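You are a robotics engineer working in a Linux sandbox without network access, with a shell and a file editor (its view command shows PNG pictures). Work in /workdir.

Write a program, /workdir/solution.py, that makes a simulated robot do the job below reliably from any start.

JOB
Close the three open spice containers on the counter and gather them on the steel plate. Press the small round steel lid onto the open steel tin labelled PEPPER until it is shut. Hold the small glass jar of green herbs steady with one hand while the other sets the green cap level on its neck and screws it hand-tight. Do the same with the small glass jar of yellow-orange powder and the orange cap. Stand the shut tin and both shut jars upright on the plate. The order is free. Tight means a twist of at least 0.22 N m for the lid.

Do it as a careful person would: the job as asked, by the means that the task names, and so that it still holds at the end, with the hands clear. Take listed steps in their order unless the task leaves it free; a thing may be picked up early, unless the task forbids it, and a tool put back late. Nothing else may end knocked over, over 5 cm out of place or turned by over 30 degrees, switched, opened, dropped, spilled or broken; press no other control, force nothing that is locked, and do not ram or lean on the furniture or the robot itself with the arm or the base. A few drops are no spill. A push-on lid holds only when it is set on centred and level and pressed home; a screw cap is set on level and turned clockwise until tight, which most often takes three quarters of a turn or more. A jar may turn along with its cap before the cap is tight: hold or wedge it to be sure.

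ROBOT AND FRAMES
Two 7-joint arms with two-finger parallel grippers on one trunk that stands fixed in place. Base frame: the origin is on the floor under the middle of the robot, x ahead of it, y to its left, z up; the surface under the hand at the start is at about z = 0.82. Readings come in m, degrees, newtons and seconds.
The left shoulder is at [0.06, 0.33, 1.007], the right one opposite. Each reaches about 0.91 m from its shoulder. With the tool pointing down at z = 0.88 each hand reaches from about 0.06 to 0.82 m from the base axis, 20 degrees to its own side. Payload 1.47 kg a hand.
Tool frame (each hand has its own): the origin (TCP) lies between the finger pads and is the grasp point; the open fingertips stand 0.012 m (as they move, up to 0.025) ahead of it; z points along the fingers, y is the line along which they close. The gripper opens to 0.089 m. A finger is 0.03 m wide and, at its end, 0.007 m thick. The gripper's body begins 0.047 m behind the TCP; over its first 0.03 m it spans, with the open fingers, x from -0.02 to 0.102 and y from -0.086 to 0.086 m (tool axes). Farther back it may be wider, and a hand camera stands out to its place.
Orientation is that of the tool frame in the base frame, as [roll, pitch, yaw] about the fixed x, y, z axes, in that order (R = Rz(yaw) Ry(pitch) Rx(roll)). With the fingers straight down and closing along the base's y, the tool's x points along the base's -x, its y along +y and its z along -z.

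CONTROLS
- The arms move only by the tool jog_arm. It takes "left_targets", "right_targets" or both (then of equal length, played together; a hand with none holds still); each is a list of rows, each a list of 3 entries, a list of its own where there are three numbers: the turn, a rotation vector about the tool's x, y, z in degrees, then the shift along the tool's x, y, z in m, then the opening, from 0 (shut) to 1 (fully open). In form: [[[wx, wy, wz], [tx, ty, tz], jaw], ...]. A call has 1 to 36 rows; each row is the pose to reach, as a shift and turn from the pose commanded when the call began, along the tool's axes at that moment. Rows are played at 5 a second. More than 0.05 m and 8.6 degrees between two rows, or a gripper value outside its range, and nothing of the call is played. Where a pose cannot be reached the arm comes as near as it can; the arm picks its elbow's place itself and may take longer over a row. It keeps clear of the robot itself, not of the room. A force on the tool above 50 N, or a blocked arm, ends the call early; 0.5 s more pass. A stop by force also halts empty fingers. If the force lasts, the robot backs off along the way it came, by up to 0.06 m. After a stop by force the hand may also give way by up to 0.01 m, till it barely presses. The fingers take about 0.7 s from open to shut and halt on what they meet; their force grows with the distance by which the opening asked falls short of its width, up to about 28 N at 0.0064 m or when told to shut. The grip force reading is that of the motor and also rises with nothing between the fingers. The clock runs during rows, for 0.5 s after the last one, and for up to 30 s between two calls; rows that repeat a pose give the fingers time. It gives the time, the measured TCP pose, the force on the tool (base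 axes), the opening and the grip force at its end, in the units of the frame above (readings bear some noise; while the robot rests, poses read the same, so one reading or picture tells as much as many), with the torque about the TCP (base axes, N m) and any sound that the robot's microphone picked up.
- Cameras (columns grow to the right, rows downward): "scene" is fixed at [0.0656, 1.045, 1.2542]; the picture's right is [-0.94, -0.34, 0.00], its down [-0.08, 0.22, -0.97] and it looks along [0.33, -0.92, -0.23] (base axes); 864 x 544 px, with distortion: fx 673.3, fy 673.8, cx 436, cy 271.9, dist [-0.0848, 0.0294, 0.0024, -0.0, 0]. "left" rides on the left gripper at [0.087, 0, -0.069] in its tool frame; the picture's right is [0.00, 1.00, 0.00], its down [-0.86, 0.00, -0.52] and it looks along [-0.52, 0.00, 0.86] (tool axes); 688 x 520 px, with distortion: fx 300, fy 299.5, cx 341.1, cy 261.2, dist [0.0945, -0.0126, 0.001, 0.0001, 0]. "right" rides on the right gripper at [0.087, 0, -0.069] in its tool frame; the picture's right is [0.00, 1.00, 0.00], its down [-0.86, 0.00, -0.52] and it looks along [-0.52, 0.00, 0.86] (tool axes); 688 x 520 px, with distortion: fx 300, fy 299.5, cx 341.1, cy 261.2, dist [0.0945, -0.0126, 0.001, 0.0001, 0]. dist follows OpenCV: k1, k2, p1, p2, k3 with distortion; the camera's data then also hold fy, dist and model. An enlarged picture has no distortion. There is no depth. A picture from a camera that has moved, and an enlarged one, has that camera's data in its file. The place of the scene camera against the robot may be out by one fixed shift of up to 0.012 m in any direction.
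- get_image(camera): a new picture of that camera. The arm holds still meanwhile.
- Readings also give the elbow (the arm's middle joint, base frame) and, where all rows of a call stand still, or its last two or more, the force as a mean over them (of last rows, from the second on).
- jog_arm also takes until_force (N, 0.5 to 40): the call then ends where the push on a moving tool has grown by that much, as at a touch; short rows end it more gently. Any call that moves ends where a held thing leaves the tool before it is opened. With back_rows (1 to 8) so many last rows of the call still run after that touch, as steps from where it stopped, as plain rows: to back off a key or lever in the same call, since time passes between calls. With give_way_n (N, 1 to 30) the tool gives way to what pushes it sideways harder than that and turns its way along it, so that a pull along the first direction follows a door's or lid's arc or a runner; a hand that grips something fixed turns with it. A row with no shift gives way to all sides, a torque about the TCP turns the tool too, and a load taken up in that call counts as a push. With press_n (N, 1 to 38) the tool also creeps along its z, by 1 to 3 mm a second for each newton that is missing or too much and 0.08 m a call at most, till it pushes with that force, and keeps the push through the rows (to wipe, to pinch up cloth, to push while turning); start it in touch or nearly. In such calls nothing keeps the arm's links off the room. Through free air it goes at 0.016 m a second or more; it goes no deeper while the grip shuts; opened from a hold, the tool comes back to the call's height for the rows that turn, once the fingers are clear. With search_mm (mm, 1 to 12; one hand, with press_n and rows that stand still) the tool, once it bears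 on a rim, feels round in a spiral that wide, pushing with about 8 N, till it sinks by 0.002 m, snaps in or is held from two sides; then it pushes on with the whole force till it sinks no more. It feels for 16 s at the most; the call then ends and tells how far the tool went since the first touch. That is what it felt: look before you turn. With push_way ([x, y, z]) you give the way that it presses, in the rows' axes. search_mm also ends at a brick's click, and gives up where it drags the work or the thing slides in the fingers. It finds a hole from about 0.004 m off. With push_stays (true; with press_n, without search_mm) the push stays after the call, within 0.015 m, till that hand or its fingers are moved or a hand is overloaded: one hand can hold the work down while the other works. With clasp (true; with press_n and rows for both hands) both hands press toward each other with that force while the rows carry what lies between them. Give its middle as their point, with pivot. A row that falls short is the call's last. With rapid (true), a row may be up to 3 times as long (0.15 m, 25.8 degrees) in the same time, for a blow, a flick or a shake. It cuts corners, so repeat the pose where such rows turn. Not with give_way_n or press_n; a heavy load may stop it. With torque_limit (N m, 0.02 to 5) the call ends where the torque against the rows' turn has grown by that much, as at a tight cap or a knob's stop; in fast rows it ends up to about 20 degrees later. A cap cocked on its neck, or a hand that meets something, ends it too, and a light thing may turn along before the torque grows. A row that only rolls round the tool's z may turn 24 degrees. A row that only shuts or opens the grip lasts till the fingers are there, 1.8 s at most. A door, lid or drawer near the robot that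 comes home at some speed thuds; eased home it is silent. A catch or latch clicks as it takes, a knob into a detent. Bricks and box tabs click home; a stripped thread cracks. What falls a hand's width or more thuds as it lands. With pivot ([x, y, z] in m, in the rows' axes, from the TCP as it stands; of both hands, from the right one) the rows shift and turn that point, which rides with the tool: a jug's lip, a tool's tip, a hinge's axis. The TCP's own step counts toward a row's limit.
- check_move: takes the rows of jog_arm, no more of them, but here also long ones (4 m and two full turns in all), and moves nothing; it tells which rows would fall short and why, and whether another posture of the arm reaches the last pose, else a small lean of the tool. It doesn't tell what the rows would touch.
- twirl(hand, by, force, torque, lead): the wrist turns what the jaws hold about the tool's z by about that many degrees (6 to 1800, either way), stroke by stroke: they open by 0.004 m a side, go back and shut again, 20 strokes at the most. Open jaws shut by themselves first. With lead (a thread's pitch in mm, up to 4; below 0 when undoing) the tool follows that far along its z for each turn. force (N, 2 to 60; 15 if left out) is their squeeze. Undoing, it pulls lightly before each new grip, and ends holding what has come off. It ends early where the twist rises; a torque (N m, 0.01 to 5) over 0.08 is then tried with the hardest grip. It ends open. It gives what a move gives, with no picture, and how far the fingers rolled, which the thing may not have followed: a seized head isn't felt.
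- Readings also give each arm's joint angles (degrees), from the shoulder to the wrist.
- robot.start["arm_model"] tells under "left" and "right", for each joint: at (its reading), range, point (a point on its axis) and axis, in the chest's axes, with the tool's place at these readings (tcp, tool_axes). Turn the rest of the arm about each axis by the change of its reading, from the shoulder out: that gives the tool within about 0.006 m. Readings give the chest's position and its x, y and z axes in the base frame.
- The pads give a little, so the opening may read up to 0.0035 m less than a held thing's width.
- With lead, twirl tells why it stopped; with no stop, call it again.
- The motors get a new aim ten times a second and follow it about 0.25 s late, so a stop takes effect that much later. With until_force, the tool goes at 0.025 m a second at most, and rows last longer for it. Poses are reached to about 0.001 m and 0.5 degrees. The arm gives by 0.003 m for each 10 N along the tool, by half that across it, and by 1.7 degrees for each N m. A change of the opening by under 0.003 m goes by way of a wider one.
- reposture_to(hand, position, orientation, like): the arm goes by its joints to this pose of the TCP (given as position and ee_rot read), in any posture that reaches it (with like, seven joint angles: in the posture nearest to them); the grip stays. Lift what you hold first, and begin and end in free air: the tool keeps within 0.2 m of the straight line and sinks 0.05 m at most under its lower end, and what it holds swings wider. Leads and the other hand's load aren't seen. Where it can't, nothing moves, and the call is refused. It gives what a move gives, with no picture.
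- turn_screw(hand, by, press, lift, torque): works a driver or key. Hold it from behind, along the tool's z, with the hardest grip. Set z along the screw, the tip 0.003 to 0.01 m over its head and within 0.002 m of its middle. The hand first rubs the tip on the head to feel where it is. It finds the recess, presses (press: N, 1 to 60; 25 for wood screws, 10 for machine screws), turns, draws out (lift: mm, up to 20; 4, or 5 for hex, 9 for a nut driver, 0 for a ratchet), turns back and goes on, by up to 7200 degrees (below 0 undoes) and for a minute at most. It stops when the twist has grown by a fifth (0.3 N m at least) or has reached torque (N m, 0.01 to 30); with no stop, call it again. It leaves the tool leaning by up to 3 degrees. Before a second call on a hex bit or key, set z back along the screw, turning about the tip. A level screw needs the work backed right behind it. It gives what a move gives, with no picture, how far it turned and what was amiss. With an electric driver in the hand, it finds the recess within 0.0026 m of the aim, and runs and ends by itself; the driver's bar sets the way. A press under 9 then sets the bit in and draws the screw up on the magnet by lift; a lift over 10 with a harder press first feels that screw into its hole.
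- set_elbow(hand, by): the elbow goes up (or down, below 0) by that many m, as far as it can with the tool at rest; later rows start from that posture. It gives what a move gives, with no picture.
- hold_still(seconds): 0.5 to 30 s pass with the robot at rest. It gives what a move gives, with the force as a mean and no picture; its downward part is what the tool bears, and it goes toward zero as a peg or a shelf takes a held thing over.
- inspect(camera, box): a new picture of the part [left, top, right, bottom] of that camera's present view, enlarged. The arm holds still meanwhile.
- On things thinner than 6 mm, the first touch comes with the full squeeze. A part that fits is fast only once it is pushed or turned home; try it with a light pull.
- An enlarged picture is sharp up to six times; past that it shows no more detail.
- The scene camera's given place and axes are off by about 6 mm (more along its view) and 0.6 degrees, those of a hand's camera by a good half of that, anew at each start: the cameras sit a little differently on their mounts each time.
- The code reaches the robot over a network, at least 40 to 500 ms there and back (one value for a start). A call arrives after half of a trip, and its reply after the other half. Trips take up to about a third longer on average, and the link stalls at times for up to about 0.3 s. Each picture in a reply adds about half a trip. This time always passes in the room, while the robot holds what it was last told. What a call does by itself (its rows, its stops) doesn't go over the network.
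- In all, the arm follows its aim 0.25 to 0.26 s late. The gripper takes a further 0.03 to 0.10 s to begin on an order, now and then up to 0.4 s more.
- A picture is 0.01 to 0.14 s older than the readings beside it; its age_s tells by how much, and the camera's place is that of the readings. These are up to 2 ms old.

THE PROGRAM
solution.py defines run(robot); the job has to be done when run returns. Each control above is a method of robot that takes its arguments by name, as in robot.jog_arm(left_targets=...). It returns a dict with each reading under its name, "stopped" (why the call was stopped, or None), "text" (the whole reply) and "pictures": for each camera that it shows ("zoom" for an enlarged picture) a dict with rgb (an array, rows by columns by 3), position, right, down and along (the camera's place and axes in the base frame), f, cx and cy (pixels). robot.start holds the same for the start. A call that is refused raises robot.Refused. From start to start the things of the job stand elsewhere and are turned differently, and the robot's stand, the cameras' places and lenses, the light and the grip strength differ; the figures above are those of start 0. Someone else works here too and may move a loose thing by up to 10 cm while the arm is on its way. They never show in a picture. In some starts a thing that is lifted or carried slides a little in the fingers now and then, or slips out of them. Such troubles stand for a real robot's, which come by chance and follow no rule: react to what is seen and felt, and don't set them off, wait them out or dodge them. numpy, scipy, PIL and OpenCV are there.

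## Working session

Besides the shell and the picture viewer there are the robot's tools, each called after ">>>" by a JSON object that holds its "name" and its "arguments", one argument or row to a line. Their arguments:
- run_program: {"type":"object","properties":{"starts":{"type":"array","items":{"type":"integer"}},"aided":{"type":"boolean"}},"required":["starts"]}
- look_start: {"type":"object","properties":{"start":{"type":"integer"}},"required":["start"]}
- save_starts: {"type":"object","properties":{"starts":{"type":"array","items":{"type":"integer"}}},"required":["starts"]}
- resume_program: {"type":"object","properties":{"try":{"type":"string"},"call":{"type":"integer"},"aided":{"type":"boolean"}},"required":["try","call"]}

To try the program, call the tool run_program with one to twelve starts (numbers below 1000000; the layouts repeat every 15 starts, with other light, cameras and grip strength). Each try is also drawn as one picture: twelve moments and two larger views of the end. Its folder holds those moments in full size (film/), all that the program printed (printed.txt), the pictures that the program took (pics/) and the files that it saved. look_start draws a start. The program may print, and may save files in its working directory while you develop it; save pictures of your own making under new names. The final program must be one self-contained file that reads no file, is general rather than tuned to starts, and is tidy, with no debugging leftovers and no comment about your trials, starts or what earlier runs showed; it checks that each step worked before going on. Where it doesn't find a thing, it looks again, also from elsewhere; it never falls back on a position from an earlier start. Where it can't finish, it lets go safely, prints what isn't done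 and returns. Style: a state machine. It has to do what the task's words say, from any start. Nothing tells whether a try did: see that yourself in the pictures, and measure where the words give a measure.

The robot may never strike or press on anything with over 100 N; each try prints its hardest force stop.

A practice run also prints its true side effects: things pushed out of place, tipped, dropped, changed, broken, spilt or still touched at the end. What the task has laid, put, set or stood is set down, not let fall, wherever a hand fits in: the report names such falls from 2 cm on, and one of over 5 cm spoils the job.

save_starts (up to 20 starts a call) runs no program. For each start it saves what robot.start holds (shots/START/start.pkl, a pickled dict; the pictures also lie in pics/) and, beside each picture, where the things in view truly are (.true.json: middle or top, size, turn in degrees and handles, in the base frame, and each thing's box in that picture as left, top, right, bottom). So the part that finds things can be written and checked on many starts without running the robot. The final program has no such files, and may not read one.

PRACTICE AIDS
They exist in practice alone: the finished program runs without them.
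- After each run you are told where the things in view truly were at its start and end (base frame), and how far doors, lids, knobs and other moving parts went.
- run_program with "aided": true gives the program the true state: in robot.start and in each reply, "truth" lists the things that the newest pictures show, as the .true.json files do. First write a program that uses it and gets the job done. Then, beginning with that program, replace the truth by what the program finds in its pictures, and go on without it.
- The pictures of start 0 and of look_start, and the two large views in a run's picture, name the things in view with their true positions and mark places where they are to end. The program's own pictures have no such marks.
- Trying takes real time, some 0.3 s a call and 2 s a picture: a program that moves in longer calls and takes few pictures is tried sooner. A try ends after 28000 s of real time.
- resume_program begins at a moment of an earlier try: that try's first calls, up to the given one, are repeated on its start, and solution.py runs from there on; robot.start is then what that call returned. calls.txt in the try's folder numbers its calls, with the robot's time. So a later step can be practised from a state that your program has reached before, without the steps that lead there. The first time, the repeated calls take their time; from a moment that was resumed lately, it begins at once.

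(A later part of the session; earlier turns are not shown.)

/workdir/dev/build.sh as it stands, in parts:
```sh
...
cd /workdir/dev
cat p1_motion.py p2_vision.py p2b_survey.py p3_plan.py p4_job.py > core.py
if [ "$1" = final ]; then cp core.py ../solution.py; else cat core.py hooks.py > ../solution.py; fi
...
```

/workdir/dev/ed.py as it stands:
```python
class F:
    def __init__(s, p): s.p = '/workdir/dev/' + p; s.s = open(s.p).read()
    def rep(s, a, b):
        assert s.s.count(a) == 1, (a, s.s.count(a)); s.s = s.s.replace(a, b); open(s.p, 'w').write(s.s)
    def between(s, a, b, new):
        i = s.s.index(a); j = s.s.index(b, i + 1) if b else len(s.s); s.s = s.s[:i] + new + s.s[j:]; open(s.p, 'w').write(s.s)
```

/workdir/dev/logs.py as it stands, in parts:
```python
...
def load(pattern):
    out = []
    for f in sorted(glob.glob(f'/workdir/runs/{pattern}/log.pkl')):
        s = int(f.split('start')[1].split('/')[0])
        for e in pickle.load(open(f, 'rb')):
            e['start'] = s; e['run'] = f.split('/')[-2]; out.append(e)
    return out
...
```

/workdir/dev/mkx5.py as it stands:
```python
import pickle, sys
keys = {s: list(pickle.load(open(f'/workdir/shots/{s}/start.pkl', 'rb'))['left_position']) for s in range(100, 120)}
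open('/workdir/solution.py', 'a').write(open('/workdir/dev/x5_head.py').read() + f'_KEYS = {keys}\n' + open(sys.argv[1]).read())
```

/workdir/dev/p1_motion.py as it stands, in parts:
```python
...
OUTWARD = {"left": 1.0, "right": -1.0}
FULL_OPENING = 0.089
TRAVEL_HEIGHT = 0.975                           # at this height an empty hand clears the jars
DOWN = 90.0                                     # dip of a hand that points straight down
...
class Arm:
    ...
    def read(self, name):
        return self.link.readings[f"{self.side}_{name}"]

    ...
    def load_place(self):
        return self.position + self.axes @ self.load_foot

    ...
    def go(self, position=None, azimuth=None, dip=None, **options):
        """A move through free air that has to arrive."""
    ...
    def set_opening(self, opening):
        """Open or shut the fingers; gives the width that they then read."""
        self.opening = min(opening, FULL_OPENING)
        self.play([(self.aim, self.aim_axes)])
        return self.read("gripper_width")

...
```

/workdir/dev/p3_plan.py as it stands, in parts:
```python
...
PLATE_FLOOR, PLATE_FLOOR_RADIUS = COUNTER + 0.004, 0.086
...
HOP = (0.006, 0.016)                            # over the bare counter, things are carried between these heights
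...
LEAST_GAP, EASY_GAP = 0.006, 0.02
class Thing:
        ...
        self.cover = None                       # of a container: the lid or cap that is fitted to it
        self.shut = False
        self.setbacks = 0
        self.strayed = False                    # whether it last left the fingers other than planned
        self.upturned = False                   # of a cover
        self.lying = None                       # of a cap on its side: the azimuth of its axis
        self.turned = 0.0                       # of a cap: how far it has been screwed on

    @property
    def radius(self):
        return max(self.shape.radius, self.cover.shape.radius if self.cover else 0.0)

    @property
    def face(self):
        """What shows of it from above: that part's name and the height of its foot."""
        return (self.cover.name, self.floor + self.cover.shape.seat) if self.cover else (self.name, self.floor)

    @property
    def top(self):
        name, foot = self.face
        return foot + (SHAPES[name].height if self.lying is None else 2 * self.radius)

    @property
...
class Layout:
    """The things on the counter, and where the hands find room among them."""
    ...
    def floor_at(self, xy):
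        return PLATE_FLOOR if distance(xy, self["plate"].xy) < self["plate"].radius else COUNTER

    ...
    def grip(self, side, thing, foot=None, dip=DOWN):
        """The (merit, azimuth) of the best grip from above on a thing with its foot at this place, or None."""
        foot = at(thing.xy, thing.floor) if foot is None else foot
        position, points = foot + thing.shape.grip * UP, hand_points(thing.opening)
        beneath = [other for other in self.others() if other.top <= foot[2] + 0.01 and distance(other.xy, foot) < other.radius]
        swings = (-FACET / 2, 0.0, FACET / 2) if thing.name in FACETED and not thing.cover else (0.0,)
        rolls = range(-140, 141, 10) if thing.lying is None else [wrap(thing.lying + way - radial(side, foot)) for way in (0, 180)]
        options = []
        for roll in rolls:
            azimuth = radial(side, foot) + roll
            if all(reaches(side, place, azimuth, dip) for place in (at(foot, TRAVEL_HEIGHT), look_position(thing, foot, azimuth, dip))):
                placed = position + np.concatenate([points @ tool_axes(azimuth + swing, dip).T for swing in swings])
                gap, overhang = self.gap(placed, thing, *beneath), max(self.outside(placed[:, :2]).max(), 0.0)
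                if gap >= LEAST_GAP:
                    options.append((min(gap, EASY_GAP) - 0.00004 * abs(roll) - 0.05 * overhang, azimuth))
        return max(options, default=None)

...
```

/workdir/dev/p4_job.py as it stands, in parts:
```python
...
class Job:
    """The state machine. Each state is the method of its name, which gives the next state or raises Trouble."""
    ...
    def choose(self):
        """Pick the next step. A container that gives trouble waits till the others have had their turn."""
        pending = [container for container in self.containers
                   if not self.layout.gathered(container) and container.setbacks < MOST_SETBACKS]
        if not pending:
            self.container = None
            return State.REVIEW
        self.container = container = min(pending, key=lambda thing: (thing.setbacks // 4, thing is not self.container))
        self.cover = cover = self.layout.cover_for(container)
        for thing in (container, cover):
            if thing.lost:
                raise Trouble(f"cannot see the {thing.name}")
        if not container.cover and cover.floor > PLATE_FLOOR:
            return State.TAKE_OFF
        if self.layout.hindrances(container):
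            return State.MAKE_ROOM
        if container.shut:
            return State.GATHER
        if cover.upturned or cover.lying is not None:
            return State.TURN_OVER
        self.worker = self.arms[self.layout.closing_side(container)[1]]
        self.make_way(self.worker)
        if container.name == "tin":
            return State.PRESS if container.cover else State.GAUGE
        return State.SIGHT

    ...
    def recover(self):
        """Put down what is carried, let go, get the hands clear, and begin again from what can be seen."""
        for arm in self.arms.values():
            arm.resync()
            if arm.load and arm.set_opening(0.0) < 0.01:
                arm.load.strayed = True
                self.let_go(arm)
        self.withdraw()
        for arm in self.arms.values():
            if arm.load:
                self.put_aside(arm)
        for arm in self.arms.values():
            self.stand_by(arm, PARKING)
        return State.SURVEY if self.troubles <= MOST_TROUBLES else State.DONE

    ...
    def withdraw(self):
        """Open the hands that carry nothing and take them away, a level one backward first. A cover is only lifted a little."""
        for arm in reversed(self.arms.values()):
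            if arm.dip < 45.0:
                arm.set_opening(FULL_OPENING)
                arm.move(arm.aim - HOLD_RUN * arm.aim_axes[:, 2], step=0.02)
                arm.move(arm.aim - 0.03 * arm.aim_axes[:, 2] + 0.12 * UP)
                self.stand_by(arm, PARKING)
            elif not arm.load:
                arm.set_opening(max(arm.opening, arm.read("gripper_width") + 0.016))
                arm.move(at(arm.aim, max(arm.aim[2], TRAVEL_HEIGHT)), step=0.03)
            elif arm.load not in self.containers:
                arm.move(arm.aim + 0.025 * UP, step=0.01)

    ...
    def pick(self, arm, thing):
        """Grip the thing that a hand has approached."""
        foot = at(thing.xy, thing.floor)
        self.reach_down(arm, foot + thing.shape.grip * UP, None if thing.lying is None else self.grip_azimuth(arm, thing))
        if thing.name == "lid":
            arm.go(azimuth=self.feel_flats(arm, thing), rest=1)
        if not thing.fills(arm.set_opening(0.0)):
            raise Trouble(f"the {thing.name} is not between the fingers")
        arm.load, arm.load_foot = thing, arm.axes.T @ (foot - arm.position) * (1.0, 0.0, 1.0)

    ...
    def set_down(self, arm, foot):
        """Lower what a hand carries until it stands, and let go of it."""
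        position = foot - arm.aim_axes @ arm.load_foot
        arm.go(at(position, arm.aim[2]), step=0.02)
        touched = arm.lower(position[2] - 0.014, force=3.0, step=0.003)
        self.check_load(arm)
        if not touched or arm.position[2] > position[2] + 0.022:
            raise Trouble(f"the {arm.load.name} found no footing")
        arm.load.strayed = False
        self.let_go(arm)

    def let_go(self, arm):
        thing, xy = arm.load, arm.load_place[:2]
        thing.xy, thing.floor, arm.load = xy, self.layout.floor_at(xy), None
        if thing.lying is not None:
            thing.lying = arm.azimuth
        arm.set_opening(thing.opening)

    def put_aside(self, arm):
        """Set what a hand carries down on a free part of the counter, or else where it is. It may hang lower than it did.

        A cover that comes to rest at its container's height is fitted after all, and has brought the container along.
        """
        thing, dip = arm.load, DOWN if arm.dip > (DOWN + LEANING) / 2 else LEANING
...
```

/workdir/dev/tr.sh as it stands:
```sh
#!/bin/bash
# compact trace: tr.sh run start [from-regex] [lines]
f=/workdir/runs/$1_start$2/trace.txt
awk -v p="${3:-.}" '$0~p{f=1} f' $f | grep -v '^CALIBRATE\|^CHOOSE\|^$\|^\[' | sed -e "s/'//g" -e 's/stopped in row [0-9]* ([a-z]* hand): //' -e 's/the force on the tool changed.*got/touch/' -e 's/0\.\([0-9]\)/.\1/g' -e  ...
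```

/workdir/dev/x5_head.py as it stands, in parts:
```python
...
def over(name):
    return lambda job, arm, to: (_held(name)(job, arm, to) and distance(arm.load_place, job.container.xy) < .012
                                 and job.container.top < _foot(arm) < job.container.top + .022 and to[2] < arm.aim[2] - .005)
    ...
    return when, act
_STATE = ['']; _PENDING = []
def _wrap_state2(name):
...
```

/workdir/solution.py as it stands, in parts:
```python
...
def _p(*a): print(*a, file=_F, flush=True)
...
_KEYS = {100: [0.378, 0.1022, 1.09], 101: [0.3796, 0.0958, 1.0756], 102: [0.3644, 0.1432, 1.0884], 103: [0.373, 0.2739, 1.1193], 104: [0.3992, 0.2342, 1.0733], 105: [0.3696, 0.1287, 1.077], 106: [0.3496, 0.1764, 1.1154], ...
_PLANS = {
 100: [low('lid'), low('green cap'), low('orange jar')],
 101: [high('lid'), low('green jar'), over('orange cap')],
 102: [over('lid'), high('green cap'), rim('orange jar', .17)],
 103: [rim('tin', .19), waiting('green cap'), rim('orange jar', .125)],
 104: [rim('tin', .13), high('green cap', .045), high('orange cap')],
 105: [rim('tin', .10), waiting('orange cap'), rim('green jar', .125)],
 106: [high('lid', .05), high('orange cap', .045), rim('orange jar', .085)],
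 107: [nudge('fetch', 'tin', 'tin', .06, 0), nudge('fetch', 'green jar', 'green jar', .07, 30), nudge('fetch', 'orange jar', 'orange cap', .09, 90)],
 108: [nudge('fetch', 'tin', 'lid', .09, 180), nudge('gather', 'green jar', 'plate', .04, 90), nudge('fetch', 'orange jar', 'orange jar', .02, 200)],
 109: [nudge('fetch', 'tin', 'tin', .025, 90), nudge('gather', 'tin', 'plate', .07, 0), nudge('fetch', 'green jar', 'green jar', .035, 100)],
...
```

```bash
cd /workdir/dev; echo == 100; ./tr.sh 025 100 'SLIP\|TROUBLE' 6 200;  grep -a 'UNUSED\|SLIP\|TROUBLE' ../runs/025_start100/trace.txt | cut -c1-200; echo == 105;  ./tr.sh 025 105 'SLIP o' 22 200; echo == 106; ./tr.sh 025 106 'SLIP lid' 60 200 | grep -v '^RECOVER\|^SURVEY\|place check' | cut -c1-170
```

```text
== 100
  ** SLIP o jar at [ .6052 -.0244  .9261] w .0415 -> .0386 call 371
     call 372 r [.6143, -.0094, .926] F [.1, .0, -.2] w .0386 touch 
  TROUBLE the right hand was touch call 372 {left: ([.3601, .5002, 1.1499], .0885), right: ([.6143, -.0094, .926], .0386)}
RECOVER call 372 t 563.3 o jar
   way o jar r dip 68 az 41>29 lifts 34 0 (.0s)
     call 380 r [.5847, -.0371, .9261] F [-.6, -.1, .1] w .0386 touch 
  ** SLIP orange jar at [ 0.6052 -0.0244  0.9261] w 0.0415 -> 0.0386 call 371
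  TROUBLE the right hand was stopped in row 2 (right hand): the force on the tool changed by as much as was asked; the commanded pose now lies on the row's line, as far along as the tool got call 372 
UNUSED 2
== 105
  ** SLIP o cap at [ .4415 -.2885  .9602] w .0388 -> .0 call 393
SET_CAP call 396 t 583.4 o jar
  TROUBLE the o cap has slipped call 396 {left: ([.4425, -.2832, .8792], .0429), right: ([.4415, -.2885, .9602], .0)}
RECOVER call 396 t 583.4 o jar
SURVEY call 409 t 602.3 o jar
   identify {plate: [.693, .042], g jar: [.73, .009, .824], o jar: [.443, -.29], tin: [.693, .078, .824], o cap: [.442, -.288]} False
   identify {plate: [.693, .042], g jar: [.73, .009, .824], o jar: [.443, -.29], tin: [.693, .078, .824], o cap: [.443, -.289, .9109999999999999]} False
   identify {plate: [.693, .043], g jar: [.732, .01, .824], o jar: [.448, -.28], tin: [.693, .078, .824], o cap: [.444, -.288, .9109999999999999]} True
TAKE_OFF call 427 t 627.0 o jar
   measure call 434 r o cap/o cap xy [ .4416 -.2897] moved 2.6 rise -3.9 shown .78  ERR [ .6 -.7] z .917 tilt 0 yaw -161.0
   way o cap r dip 90 az 6>26 lifts 114 114 (.0s)
     call 445 r [.4897, -.2073, .9375] F [.0, -.7, .5] w .039 touch 
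  TROUBLE the o cap found no footing call 445 {left: ([.36, .4999, 1.15], .0889), right: ([.4897, -.2073, .9375], .039)}
RECOVER call 445 t 656.2 o jar
     call 450 r [.4904, -.2069, .9368] F [-.2, -.1, .5] w .039 touch 
SURVEY call 455 t 668.4 o jar
   identify {plate: [.692, .042], g jar: [.732, .009, .824], o jar: [.49, -.203], tin: [.693, .078, .824]} True
SIGHT call 463 t 679.0 o jar
   measure call 466 r o jar/o cap xy [ .4888 -.2079] moved 4.6 rise .6 shown 1.00  ERR [-.2  .1] z .87 tilt 0 yaw -84.0
HOLD call 473 t 69.4 o jar
   place check o jar 9/.72 21/.55 55/.36
SCREW call 479 t 706.0 o jar
== 106
  ** SLIP lid at [.3678 .1792 .927 ] w .0768 -> .0 call 161
  TROUBLE the lid has slipped call 162 {left: ([.358, .1328, .9272], .0), right: ([.36, -.5002, 1.1499], .0888)}
   identify {plate: [.589, .138], g jar: [.36, -.042], o jar: [.416, -.269], tin: [.358, .132], lid: [.378, .242], g cap: [.452, .078], o cap: [.481, -.12]} True
GAUGE call 179 t 258.1 tin
   measure call 182 l tin/tin xy [.3585 .1344] moved 2.0 rise .0 shown 1.00  ERR [-.5  .4] z .857 tilt 0 yaw 24.0
   flats tin -21.0 ERR -.0
FETCH call 200 t 287.0 tin
   measure call 207 l lid/lid xy [.3776 .2433] moved 1.4 rise 2.5 shown 1.00 [None, np.True_] ERR [-.4 -.7] z .827 tilt 180 yaw 117.0
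TURN_OVER call 207 t 295.6 tin
  TROUBLE there is no room to turn the lid over call 207 {left: ([.3515, .1909, .9683], .0888), right: ([.3598, -.5, 1.1503], .0888)}
   identify {plate: [.589, .138], g jar: [.361, -.042], o jar: [.414, -.271], tin: [.358, .13], lid: [.38, .244], g cap: [.45, .079], o cap: [.481, -.12]} True
TURN_OVER call 220 t 308.8 tin
  TROUBLE there is no room to turn the lid over call 220 {left: ([.4604, .19, 1.2003], .0888), right: ([.4603, -.19, 1.2], .0888)}
   identify {plate: [.589, .138], g jar: [.36, -.042], o jar: [.414, -.271], tin: [.359, .13], lid: [.378, .244], g cap: [.45, .079], o cap: [.48, -.121]} True
MAKE_ROOM call 234 t 33.1 g jar
   measure call 239 r g jar/g jar xy [ .3553 -.0322] moved 1.4 rise -2.0 shown .77  ERR [-.7 -.2] z .87 tilt 0 yaw 46.0
   way g jar r dip 90 az 44>38 lifts 0 0 0 (.0s)
     call 252 r [.3791, -.1573, .8937] F [-.5, .4, 1.0] w .0428 touch 
SIGHT call 254 t 368.0 g jar
   measure call 257 r g jar/g jar xy [ .3774 -.1582] moved .4 rise -2.7 shown .82  ERR [-.6 -.2] z .87 tilt 0 yaw 4.0
FETCH call 257 t 372.6 g jar
   measure call 260 r g cap/g cap xy [.4496 .0801] moved 1.6 rise -2.8 shown 1.00  ERR [-.4  .1] z .829 tilt 0 yaw -9.0
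   way g cap r dip 90 az 6>-67 lifts 0 0 0 62 114 114 114 (.0s)
HOLD call 279 t 403.9 g jar
SET_CAP call 285 t 419.8 g jar
     call 287 r [.3773, -.1599, .9478] F [-.9, -.7, .5] w .0388 touch 
     call 288 r [.3785, -.1595, .9362] F [.5, .9, .5] w .0388 it sank and bears again, or is held from two sides [the right tool went since the first touch: [.0001, .0001
SCREW call 288 t 426.1 g jar
GATHER call 339 t 498.9 g jar
   measure call 344 l plate/plate xy [.5892 .1399] moved 2.1 rise 1.0 shown 1.00  ERR [-.8 -.1] z .83 tilt 0 yaw -9.0
   measure call 347 l g jar/g cap xy [ .3781 -.1583] moved .7 rise -7.2 shown 1.00  ERR [.1 .7] z .87 tilt 0 yaw 41.0
   way g jar l dip 90 az -57>-51 lifts 0 0 32 32 0 0 34 34 34 34 (.0s)
     call 374 l [.6277, .1085, .8978] F [.8, -1.0, -.3] w .0426 touch 
   identify {plate: [.589, .138], g jar: [.628, .106, .824], o jar: [.415, -.269], tin: [.358, .131], lid: [.378, .244], o cap: [.481, -.121]} True
SIGHT call 385 t 571.5 o jar
   measure call 388 r o jar/o jar xy [ .4139 -.2752] moved 5.8 rise -2.0 shown .99  ERR [-1.1 -.2] z .87 tilt 0 yaw 123.0
FETCH call 388 t 575.1 o jar
   measure call 391 r o cap/o cap xy [ .4794 -.12  ] moved 1.6 rise -.3 shown .83  ERR [-.6  0. ] z .829 tilt 0 yaw -9.0
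   way o cap r dip 90 az 26>-70 lifts 0 0 62 114 114 (.0s)
     call 407 r [.4272, -.2439, .9619] F [.5, -.4, -.3] w .0464  [heard: thud]
  ** SLIP o cap at [ .4272 -.2439  .9618] w .0388 -> .0001 call 408
  TROUBLE the o cap has slipped call 409 {left: ([.3601, .5002, 1.1498], .0888), right: ([.4136, -.2753, .9617], .0001)}
   identify {plate: [.589, .138], g jar: [.628, .106, .824], o jar: [.415, -.27], tin: [.358, .13], lid: [.378, .243], o cap: [.423, -.268, .9109999999999999]} True
TAKE_OFF call 424 t 622.2 o jar
   measure call 430 r o cap/o cap xy [ .4192 -.2734] moved 6.6 rise -11.4 shown .81 [None, np.True_] ERR [-13.8 -36.4] z .829 tilt 180 yaw 137.0
  TROUBLE the o cap is not between the fingers call 434 {left: ([.36, .5001, 1.15], .0888), right: ([.4195, -.2725, .9379], .0334)}
   identify {plate: [.589, .138], g jar: [.628, .106, .824], o jar: [.414, -.273], tin: [.359, .13], lid: [.379, .244], o cap: [.434, -.238]} Trueawk: warning: escape sequence `\|' treated as plain `|'
```

```bash
cd /workdir/runs; for d in 020_start45 022_start108 019_start32; do echo == $d; grep -a -B4 -A7 'TROUBLE the right hand was stopped in row . (right hand): the held\|TROUBLE the orange jar has slipped' $d/trace.txt | sed -e "s/'//g" -e 's/0\.\([0-9]\)/.\1/g' -e 's/green/g/g; s/orange/o/g' | grep -av '^\[' | cut -c1-170 | head -13; done
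```

```text
== 020_start45
COVER o cap right [ .58815284 -.14913796]
   measure call 174 r o cap/o cap xy [ .5799 -.1702] moved 1.5 rise -.3 shown 1.00  ERR [-.1 -.2] z .829 tilt 0 yaw -9.0
     call 186 r [.5901, -.1493, .8467] F [-.1, -.2, 1.5] w .0386 stopped in row 7 (right hand): touch 
     call 196 r [.5949, -.1476, .9046] F [.7, -.5, -.3] w .0 stopped in row 6 (right hand): the held thing left the tool 
TROUBLE the right hand was stopped in row 6 (right hand): the held thing left the tool; the commanded pose is now the measured one
RECOVER call 196 t 294.6 o jar

COVER g cap right [ .48815284 -.10913796]
   measure call 207 r g cap/g cap xy [.5499 .0296] moved 3.1 rise -2.6 shown .99  ERR [-.1 -.4] z .829 tilt 0 yaw -9.0
     call 227 r [.4875, -.1094, .8481] F [.2, -.3, 1.0] w .0387 stopped in row 6 (right hand): touch 
     call 235 r [.4675, -.1204, .846] F [.5, .0, 1.0] w .0383 stopped in row 24 (right hand): touch 
  == g cap side ([.486, -.106, .84], tilt, 90, yaw, -63.0)
== 022_start108
   measure call 436 r o cap/o cap xy [ .5991 -.3053] moved 2.5 rise -1.1 shown 1.00  ERR [-.9 -.3] z .829 tilt 0 yaw -124.0
HOLD call 440 t 797.4 o jar
   place check o jar 11/.81 16/.54 18/.31
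     call 448 r [.4805, -.2243, 1.0473] F [-.7, 2.3, .1] w .0 stopped in row 7 (right hand): the held thing left the tool 
  TROUBLE the right hand was stopped in row 7 (right hand): the held thing left the tool; the commanded pose is now the measured one call 448 {left: ([.5225, -.1556, .887
RECOVER call 448 t 816.8 o jar

SURVEY call 458 t 834.2 o jar
   identify {plate: [.691, .091], g jar: [.728, .056, .824], o jar: [.521, -.243], tin: [.689, .126, .824], o cap: [.503, -.36]} True
CALIBRATE call 464 t 839.9 o jar
CHOOSE call 464 t 839.9 o jar
FETCH call 466 t 847.5 o jar
== 019_start32
CALIBRATE call 259 t 457.6 g jar
CHOOSE call 259 t 457.6 g jar
MAKE_ROOM call 259 t 457.6 o jar
   measure call 266 r o jar/o jar xy [ .3856 -.4973] moved 4.6 rise -.8 shown .80  ERR [-.4  .7] z .87 tilt 0 yaw -177.0
  TROUBLE the o jar has slipped call 272 {left: ([.36, .5003, 1.15], .089), right: ([.3834, -.4982, .9297], .0336)}
RECOVER call 272 t 485.6 o jar

     call 275 r [.3834, -.4982, .9297] F [-.1, -.9, .9] w .0336 stopped in row 2 (right hand): touch 
SURVEY call 280 t 496.4 o jar
   identify {plate: [.637, .039], g jar: [.678, .009, .824], o jar: [.388, -.499], tin: [.639, .076, .824], o cap: [.529, -.221]} True
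CALIBRATE call 286 t 503.8 o jar
CHOOSE call 286 t 503.8 o jar
```

```bash
cd /workdir/dev; python - <<'EOF'
from ed import F
f = F('p4_job.py')
f.rep('''                arm.load.strayed = True
                self.let_go(arm)
''', '''                arm.load.strayed = True
                self.unload(arm)
''')
f.rep('''        arm.load.strayed = False
        self.let_go(arm)

    def let_go(self, arm):
        thing, xy = arm.load, arm.load_place[:2]
        thing.xy, thing.floor, arm.load = xy, self.layout.floor_at(xy), None
        if thing.lying is not None:
            thing.lying = arm.azimuth
        arm.set_opening(thing.opening)
''', '''        arm.load.strayed = False
        self.let_go(arm)

    def unload(self, arm):
        """Note that what a hand carried now rests under it."""
        thing, xy = arm.load, arm.load_place[:2]
        thing.xy, thing.floor, arm.load = xy, self.layout.floor_at(xy), None
        if thing.lying is not None:
            thing.lying = arm.azimuth

    def let_go(self, arm):
        opening = arm.load.opening
        self.unload(arm)
        arm.set_opening(opening)
''')
f.rep('''            elif not arm.load:
                arm.set_opening(max(arm.opening, arm.read("gripper_width") + 0.016))
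''', '''            elif not arm.load:
                if arm.read("gripper_width") > EMPTY:
                    arm.set_opening(max(arm.opening, arm.read("gripper_width") + 0.016))
''')
f.rep('arm.set_opening(0.0) < 0.01:', 'arm.set_opening(0.0) < EMPTY:')
f.rep('''        if thing.name == "lid":
            arm.go(azimuth=self.feel_flats''', '''        if thing.name == "lid" and not thing.perched:
            arm.go(azimuth=self.feel_flats''')
f.rep('if not container.cover and cover.floor > PLATE_FLOOR:', 'if not container.cover and cover.perched:')
f = F('p1_motion.py')
f.rep('FULL_OPENING = 0.089\n', 'FULL_OPENING, EMPTY = 0.089, 0.01               # of the fingers; narrower than EMPTY they hold nothing\n')
f = F('p3_plan.py')
f.rep('''    @property
    def opening(self):''', '''    @property
    def perched(self):
        """Whether it lies loose on top of a container."""
        return self.floor > PLATE_FLOOR

    @property
    def opening(self):''')
f.rep('''                if gap >= LEAST_GAP:
                    options.append((min(gap, EASY_GAP) - 0.00004''', '''                if gap >= (0.0 if thing.strayed else LEAST_GAP):
                    options.append((min(gap, EASY_GAP) - 0.00004''')
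f = F('x5_head.py')
f.rep('''_STATE = ['']; _PENDING = []''', '''class shallow:
    def __init__(self, name, d): self.name, self.d = name, d
    def __call__(self, job, arm, to): return False
_pick, _transport = Job.pick, Job.transport; _SH = [None]
def _pick2(self, arm, thing):
    _pick(self, arm, thing)
    for fault in list(_PENDING):
        if isinstance(fault, shallow) and fault.name == thing.name and _STATE[0] in ('fetch', 'gather'):
            _PENDING.remove(fault); foot = arm.load_foot
            arm.set_opening(thing.opening); arm.go(arm.aim - fault.d * arm.aim_axes[:, 2], rest=1); w = arm.set_opening(0.0)
            _SH[0] = fault.d; _p('  ** SLIP (shallow grip)', thing.name, fault.d, w); break
def _transport2(self, arm, xy, azimuth):
    global HOP
    old, way = HOP, Layout.way
    if _SH[0]:
        d, _SH[0] = _SH[0], None
        def way2(s, *a):
            global HOP
            legs = way(s, *a); HOP = (d + .006, d + .008); return [(p, l and max(l, d + .006)) for p, l in legs]
        Layout.way = way2
    try: _transport(self, arm, xy, azimuth)
    finally: HOP, Layout.way = old, way
Job.pick, Job.transport = _pick2, _transport2
_STATE = ['']; _PENDING = []''')
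open('plans2.py', 'w').write('''_PLANS = {
 110: [shallow('lid', .005), shallow('green cap', .005), shallow('orange cap', .010), shallow('orange jar', .012)],
 111: [shallow('lid', .009), shallow('green cap', .009), shallow('green jar', .018), shallow('orange cap', .003)],
 112: [shallow('lid', .007), shallow('tin', .012), shallow('green cap', .012), shallow('orange jar', .022)],
 113: [over('lid'), shallow('tin', .018), shallow('green cap', .007), shallow('orange cap', .008)],
 114: [over('lid'), shallow('green jar', .015), over('orange cap')],
 115: [shallow('lid', .010), over('green cap'), shallow('orange jar', .016)],
}
_KEYS = {s: _KEYS[s] for s in _PLANS}
''')
EOF
./build.sh; python3 mkx5.py plans2.py; python -m py_compile ../solution.py
```

```text
1560 ../solution.py
```

>>> {"name": "run_program", "arguments": {
  "starts": [110,111,112,113,114,115],
  "aided": true
}}

```text
start 110: the program ran to its end; ended at 845 s after 539 calls; force stops 0; side effects: none; picture: runs/026_start110/film.png
truly, at the start (base frame, m): pepper tin middle [0.61, 0.302, 0.857], turned 66.0 degrees; steel dinner plate middle [0.69, 0.04, 0.83], turned -90.0 degrees; spice jar middle [0.474, -0.084, 0.87], turned -90.0 degrees; spice jar middle [0.547, -0.384, 0.87], turned 155.0 degrees; white bowl of coconut paste middle [0.745, 0.662, 0.85], turned -90.0 degrees; lid middle [0.58, -0.22, 0.829], turned -90.0 degrees; lid middle [0.55, -0.02, 0.829], turned -90.0 degrees; steel bowl middle [0.735, 0.86, 0.845], turned -90.0 degrees; spoon middle [0.755, 0.755, 0.829], turned 2.0 degrees
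truly, at the end (base frame, m): pepper tin middle [0.691, 0.075, 0.861], turned 47.0 degrees; steel dinner plate middle [0.69, 0.04, 0.83], turned -90.0 degrees; spice jar middle [0.726, 0.008, 0.874], turned -111.0 degrees; spice jar middle [0.653, 0.011, 0.874], turned -155.0 degrees; ginger root middle [0.51, -0.59, 0.834], turned -10.0 degrees; onion middle [0.58, -0.53, 0.859], turned -90.0 degrees; garlic bulb middle [0.61, -0.6, 0.846], turned -50.0 degrees
truly, parts that move: right burner knob turns from 0 (shut) to 180 (open) degrees: 0 at the start, 0 to 0 on the way, 0 at the end; lighter button slides from 0 (shut) to 14 (open) mm: -0 at the start, -0 to -0 on the way, -0 at the end; left burner knob turns from 0 (shut) to 180 (open) degrees: 0 at the start, 0 to 0 on the way, 0 at the end; right pot cupboard door turns from 0 (shut) to 108 (open) degrees: 0 at the start, 0 to 0 on the way, 0 at the end; left store cupboard door turns from 0 (shut) to 108 (open) degrees: 0 at the start, 0 to 0 on the way, 0 at the end; kitchen scale tare button slides from 0 (shut) to 2 (open) mm: -0 at the start, -0 to -0 on the way, -0 at the end; top right drawer unit drawer slides from 0 (shut) to 475 (open) mm: 0 at the start, 0 to 0 on the way, 0 at the end; right store cupboard door turns from 0 (shut) to 108 (open) degrees: 0 at the start, 0 to 0 on the way, 0 at the end
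SET_CAP: the green cap did not go onto the green jar
SET_CAP: the orange cap did not go onto the orange jar
GATHER: the right hand was stopped in row 3 (right hand): the force on the tool changed by as much as was asked; the commanded pose now lies on the row's line, as far along as the tool got
troubles 3

start 111: the program ran to its end; ended at 695 s after 426 calls; force stops 0; side effects: none; picture: runs/026_start111/film.png
truly, at the start (base frame, m): pepper tin middle [0.396, 0.102, 0.857], turned 43.0 degrees; steel dinner plate middle [0.64, 0.09, 0.83], turned -90.0 degrees; spice jar middle [0.516, -0.1, 0.87], turned 91.0 degrees; spice jar middle [0.487, -0.265, 0.87], turned 72.0 degrees; lid middle [0.53, -0.17, 0.829], turned -90.0 degrees; pepper tin lid middle [0.45, 0.27, 0.827], turned -90.0 degrees; lid middle [0.5, 0.03, 0.829], turned -90.0 degrees
truly, at the end (base frame, m): pepper tin middle [0.642, 0.126, 0.861], turned 27.0 degrees; steel dinner plate middle [0.64, 0.09, 0.83], turned -90.0 degrees; spice jar middle [0.677, 0.058, 0.874], turned 68.0 degrees; spice jar middle [0.605, 0.06, 0.874], turned 110.0 degrees; ginger root middle [0.46, -0.54, 0.834], turned -10.0 degrees; onion middle [0.53, -0.48, 0.859], turned -90.0 degrees
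truly, parts that move: right burner knob turns from 0 (shut) to 180 (open) degrees: 0 at the start, 0 to 0 on the way, 0 at the end; lighter button slides from 0 (shut) to 14 (open) mm: -0 at the start, -0 to -0 on the way, -0 at the end; left burner knob turns from 0 (shut) to 180 (open) degrees: 0 at the start, 0 to 0 on the way, 0 at the end; kitchen scale tare button slides from 0 (shut) to 2 (open) mm: -0 at the start, -0 to -0 on the way, -0 at the end
GATHER: the left hand was stopped in row 3 (left hand): the force on the tool changed by as much as was asked; the commanded pose now lies on the row's line, as far along as the tool got
troubles 1

start 112: the program ran to its end; ended at 751 s after 507 calls; force stops 0; side effects: none; picture: runs/026_start112/film.png
truly, at the start (base frame, m): pepper tin middle [0.522, 0.315, 0.857], turned -3.0 degrees; steel dinner plate middle [0.64, 0.04, 0.83], turned -90.0 degrees; spice jar middle [0.498, -0.158, 0.87], turned -120.0 degrees; spice jar middle [0.464, -0.367, 0.87], turned -68.0 degrees; pepper tin lid middle [0.45, 0.22, 0.827], turned -90.0 degrees; lid middle [0.53, -0.22, 0.829], turned -90.0 degrees; lid middle [0.5, -0.02, 0.829], turned -90.0 degrees
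truly, at the end (base frame, m): pepper tin middle [0.643, 0.08, 0.861], turned -55.0 degrees; steel dinner plate middle [0.64, 0.04, 0.83], turned -90.0 degrees; spice jar middle [0.679, 0.008, 0.874], turned -151.0 degrees; spice jar middle [0.603, 0.01, 0.874], turned -10.0 degrees; onion middle [0.53, -0.53, 0.859], turned -90.0 degrees; ginger root middle [0.46, -0.59, 0.834], turned -10.0 degrees; garlic bulb middle [0.56, -0.6, 0.846], turned -50.0 degrees
truly, parts that move: right burner knob turns from 0 (shut) to 180 (open) degrees: 0 at the start, 0 to 0 on the way, 0 at the end; left burner knob turns from 0 (shut) to 180 (open) degrees: 0 at the start, 0 to 0 on the way, 0 at the end; right pot cupboard door turns from 0 (shut) to 108 (open) degrees: 0 at the start, 0 to 0 on the way, 0 at the end; left store cupboard door turns from 0 (shut) to 108 (open) degrees: 0 at the start, 0 to 0 on the way, 0 at the end; right store cupboard door turns from 0 (shut) to 108 (open) degrees: 0 at the start, 0 to 0 on the way, 0 at the end; kitchen scale tare button slides from 0 (shut) to 2 (open) mm: -0 at the start, -0 to -0 on the way, -0 at the end; top right drawer unit drawer slides from 0 (shut) to 475 (open) mm: 0 at the start, 0 to 0 on the way, 0 at the end
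FETCH: the green cap has slipped out of the fingers
GATHER: the green jar has slid down in the fingers
GATHER: the orange jar has slipped
troubles 3

start 113: the program ran to its end; ended at 1380 s after 790 calls; force stops 0; side effects: none; picture: runs/026_start113/film.png
truly, at the start (base frame, m): pepper tin middle [0.467, 0.142, 0.857], turned 43.0 degrees; steel dinner plate middle [0.64, 0.09, 0.83], turned -90.0 degrees; spice jar middle [0.363, 0.104, 0.87], turned -64.0 degrees; spice jar middle [0.592, -0.327, 0.87], turned 106.0 degrees; pepper tin lid middle [0.45, 0.27, 0.827], turned -90.0 degrees; lid middle [0.5, 0.03, 0.829], turned -90.0 degrees; lid middle [0.53, -0.17, 0.829], turned -90.0 degrees; right burner knob middle [0.766, 0.109, 0.873], turned to 0.0 degrees (shut 0.0, open 180.0); lighter button middle [0.817, 0.268, 0.916], slid to -0.0 (shut 0.0, open 0.014)
truly, at the end (base frame, m): pepper tin middle [0.64, 0.126, 0.861], turned -43.0 degrees; steel dinner plate middle [0.64, 0.09, 0.83], turned -90.0 degrees; spice jar middle [0.678, 0.058, 0.874], turned -88.0 degrees; spice jar middle [0.602, 0.058, 0.874], turned 121.0 degrees; ginger root middle [0.46, -0.54, 0.834], turned -10.0 degrees; onion middle [0.53, -0.48, 0.859], turned -90.0 degrees
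truly, parts that move: right burner knob turns from 0 (shut) to 180 (open) degrees: 0 at the start, 0 to 0 on the way, 0 at the end; lighter button slides from 0 (shut) to 14 (open) mm: -0 at the start, -0 to -0 on the way, -0 at the end; left burner knob turns from 0 (shut) to 180 (open) degrees: 0 at the start, 0 to 0 on the way, 0 at the end; left store cupboard door turns from 0 (shut) to 108 (open) degrees: 0 at the start, 0 to 0 on the way, 0 at the end; right pot cupboard door turns from 0 (shut) to 108 (open) degrees: 0 at the start, 0 to 0 on the way, 0 at the end; kitchen scale tare button slides from 0 (shut) to 2 (open) mm: -0 at the start, -0 to -0 on the way, -0 at the end; gas cock turns from 0 (shut) to 90 (open) degrees: 90 at the start, 90 to 90 on the way, 90 at the end; right store cupboard door turns from 0 (shut) to 108 (open) degrees: 0 at the start, 0 to 0 on the way, 0 at the end
SET_LID: the lid has slipped
FETCH: the lid is not where it was seen
CHOOSE: cannot see the lid
GATHER: the left hand was stopped in row 1 (left hand): the force on the tool changed by as much as was asked; the commanded pose now lies on the row's line, as far along as the tool got
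troubles 4

start 114: the program ran to its end; ended at 1438 s after 639 calls; force stops 0; side effects: none; picture: runs/026_start114/film.png
truly, at the start (base frame, m): pepper tin middle [0.393, 0.125, 0.857], turned 136.0 degrees; steel dinner plate middle [0.64, 0.09, 0.83], turned -90.0 degrees; spice jar middle [0.467, -0.084, 0.87], turned 36.0 degrees; spice jar middle [0.424, -0.294, 0.87], turned 28.0 degrees; lid middle [0.5, 0.03, 0.829], turned -90.0 degrees; pepper tin lid middle [0.45, 0.27, 0.827], turned -90.0 degrees; lid middle [0.53, -0.17, 0.829], turned -90.0 degrees; right burner knob middle [0.766, 0.109, 0.873], turned to 0.0 degrees (shut 0.0, open 180.0)
truly, at the end (base frame, m): pepper tin middle [0.418, 0.108, 0.857], turned 139.0 degrees; steel dinner plate middle [0.64, 0.09, 0.83], turned -90.0 degrees; spice jar middle [0.613, -0.216, 0.87], turned 16.0 degrees; spice jar middle [0.678, 0.059, 0.874], turned 81.0 degrees; ginger root middle [0.46, -0.54, 0.834], turned -10.0 degrees; onion middle [0.53, -0.48, 0.859], turned -90.0 degrees; garlic bulb middle [0.56, -0.55, 0.846], turned -50.0 degrees; pepper tin lid middle [0.405, 0.164, 0.86], turned -124.0 degrees
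truly, parts that move: right burner knob turns from 0 (shut) to 180 (open) degrees: 0 at the start, 0 to 0 on the way, 0 at the end; lighter button slides from 0 (shut) to 14 (open) mm: -0 at the start, -0 to -0 on the way, -0 at the end; left burner knob turns from 0 (shut) to 180 (open) degrees: 0 at the start, 0 to 0 on the way, 0 at the end; gas cock turns from 0 (shut) to 90 (open) degrees: 90 at the start, 90 to 90 on the way, 90 at the end; kitchen scale tare button slides from 0 (shut) to 2 (open) mm: -0 at the start, -0 to -0 on the way, -0 at the end
SET_LID: the lid has slipped out of the fingers
TAKE_OFF: the lid is not between the fingers
TAKE_OFF: the lid is not where it was seen
CHOOSE: cannot see the lid
MAKE_ROOM: there is no room to work on the green jar
MAKE_ROOM: there is no room to work on the green jar
MAKE_ROOM: there is no room to work on the green jar
MAKE_ROOM: there is no room to work on the green jar
SET_CAP: the orange cap has slipped
TAKE_OFF: the orange cap found no footing
CHOOSE: cannot see the lid
Not done: the tin is not shut.
Not done: the tin is not on the plate.
Not done: the green jar is not shut.
Not done: the green jar is not on the plate.
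troubles 11

start 115: the program ran to its end; ended at 807 s after 470 calls; force stops 0; side effects: none; picture: runs/026_start115/film.png
truly, at the start (base frame, m): pepper tin middle [0.511, 0.119, 0.857], turned 79.0 degrees; steel dinner plate middle [0.69, 0.09, 0.83], turned -90.0 degrees; spice jar middle [0.541, -0.068, 0.87], turned 32.0 degrees; spice jar middle [0.444, -0.314, 0.87], turned -70.0 degrees; lid middle [0.58, -0.17, 0.829], turned -90.0 degrees; lid middle [0.55, 0.03, 0.829], turned -90.0 degrees; pepper tin lid middle [0.5, 0.27, 0.827], turned -90.0 degrees
truly, at the end (base frame, m): pepper tin middle [0.691, 0.126, 0.861], turned 56.0 degrees; steel dinner plate middle [0.69, 0.09, 0.83], turned -90.0 degrees; spice jar middle [0.729, 0.06, 0.874], turned -25.0 degrees; spice jar middle [0.652, 0.058, 0.874], turned 4.0 degrees; ginger root middle [0.51, -0.54, 0.834], turned -10.0 degrees; onion middle [0.58, -0.48, 0.859], turned -90.0 degrees
truly, parts that move: right burner knob turns from 0 (shut) to 180 (open) degrees: 0 at the start, 0 to 0 on the way, 0 at the end; lighter button slides from 0 (shut) to 14 (open) mm: -0 at the start, -0 to -0 on the way, -0 at the end; left burner knob turns from 0 (shut) to 180 (open) degrees: 0 at the start, 0 to 0 on the way, 0 at the end; left store cupboard door turns from 0 (shut) to 108 (open) degrees: 0 at the start, 0 to 0 on the way, 0 at the end; right pot cupboard door turns from 0 (shut) to 108 (open) degrees: 0 at the start, 0 to 0 on the way, 0 at the end; right store cupboard door turns from 0 (shut) to 108 (open) degrees: 0 at the start, 0 to 0 on the way, 0 at the end; kitchen scale tare button slides from 0 (shut) to 2 (open) mm: -0 at the start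, -0 to -0 on the way, -0 at the end
SET_CAP: the green cap has slipped
TAKE_OFF: the green cap found no footing
GATHER: the right hand was stopped in row 2 (right hand): the force on the tool changed by as much as was asked; the commanded pose now lies on the row's line, as far along as the tool got
troubles 3
```

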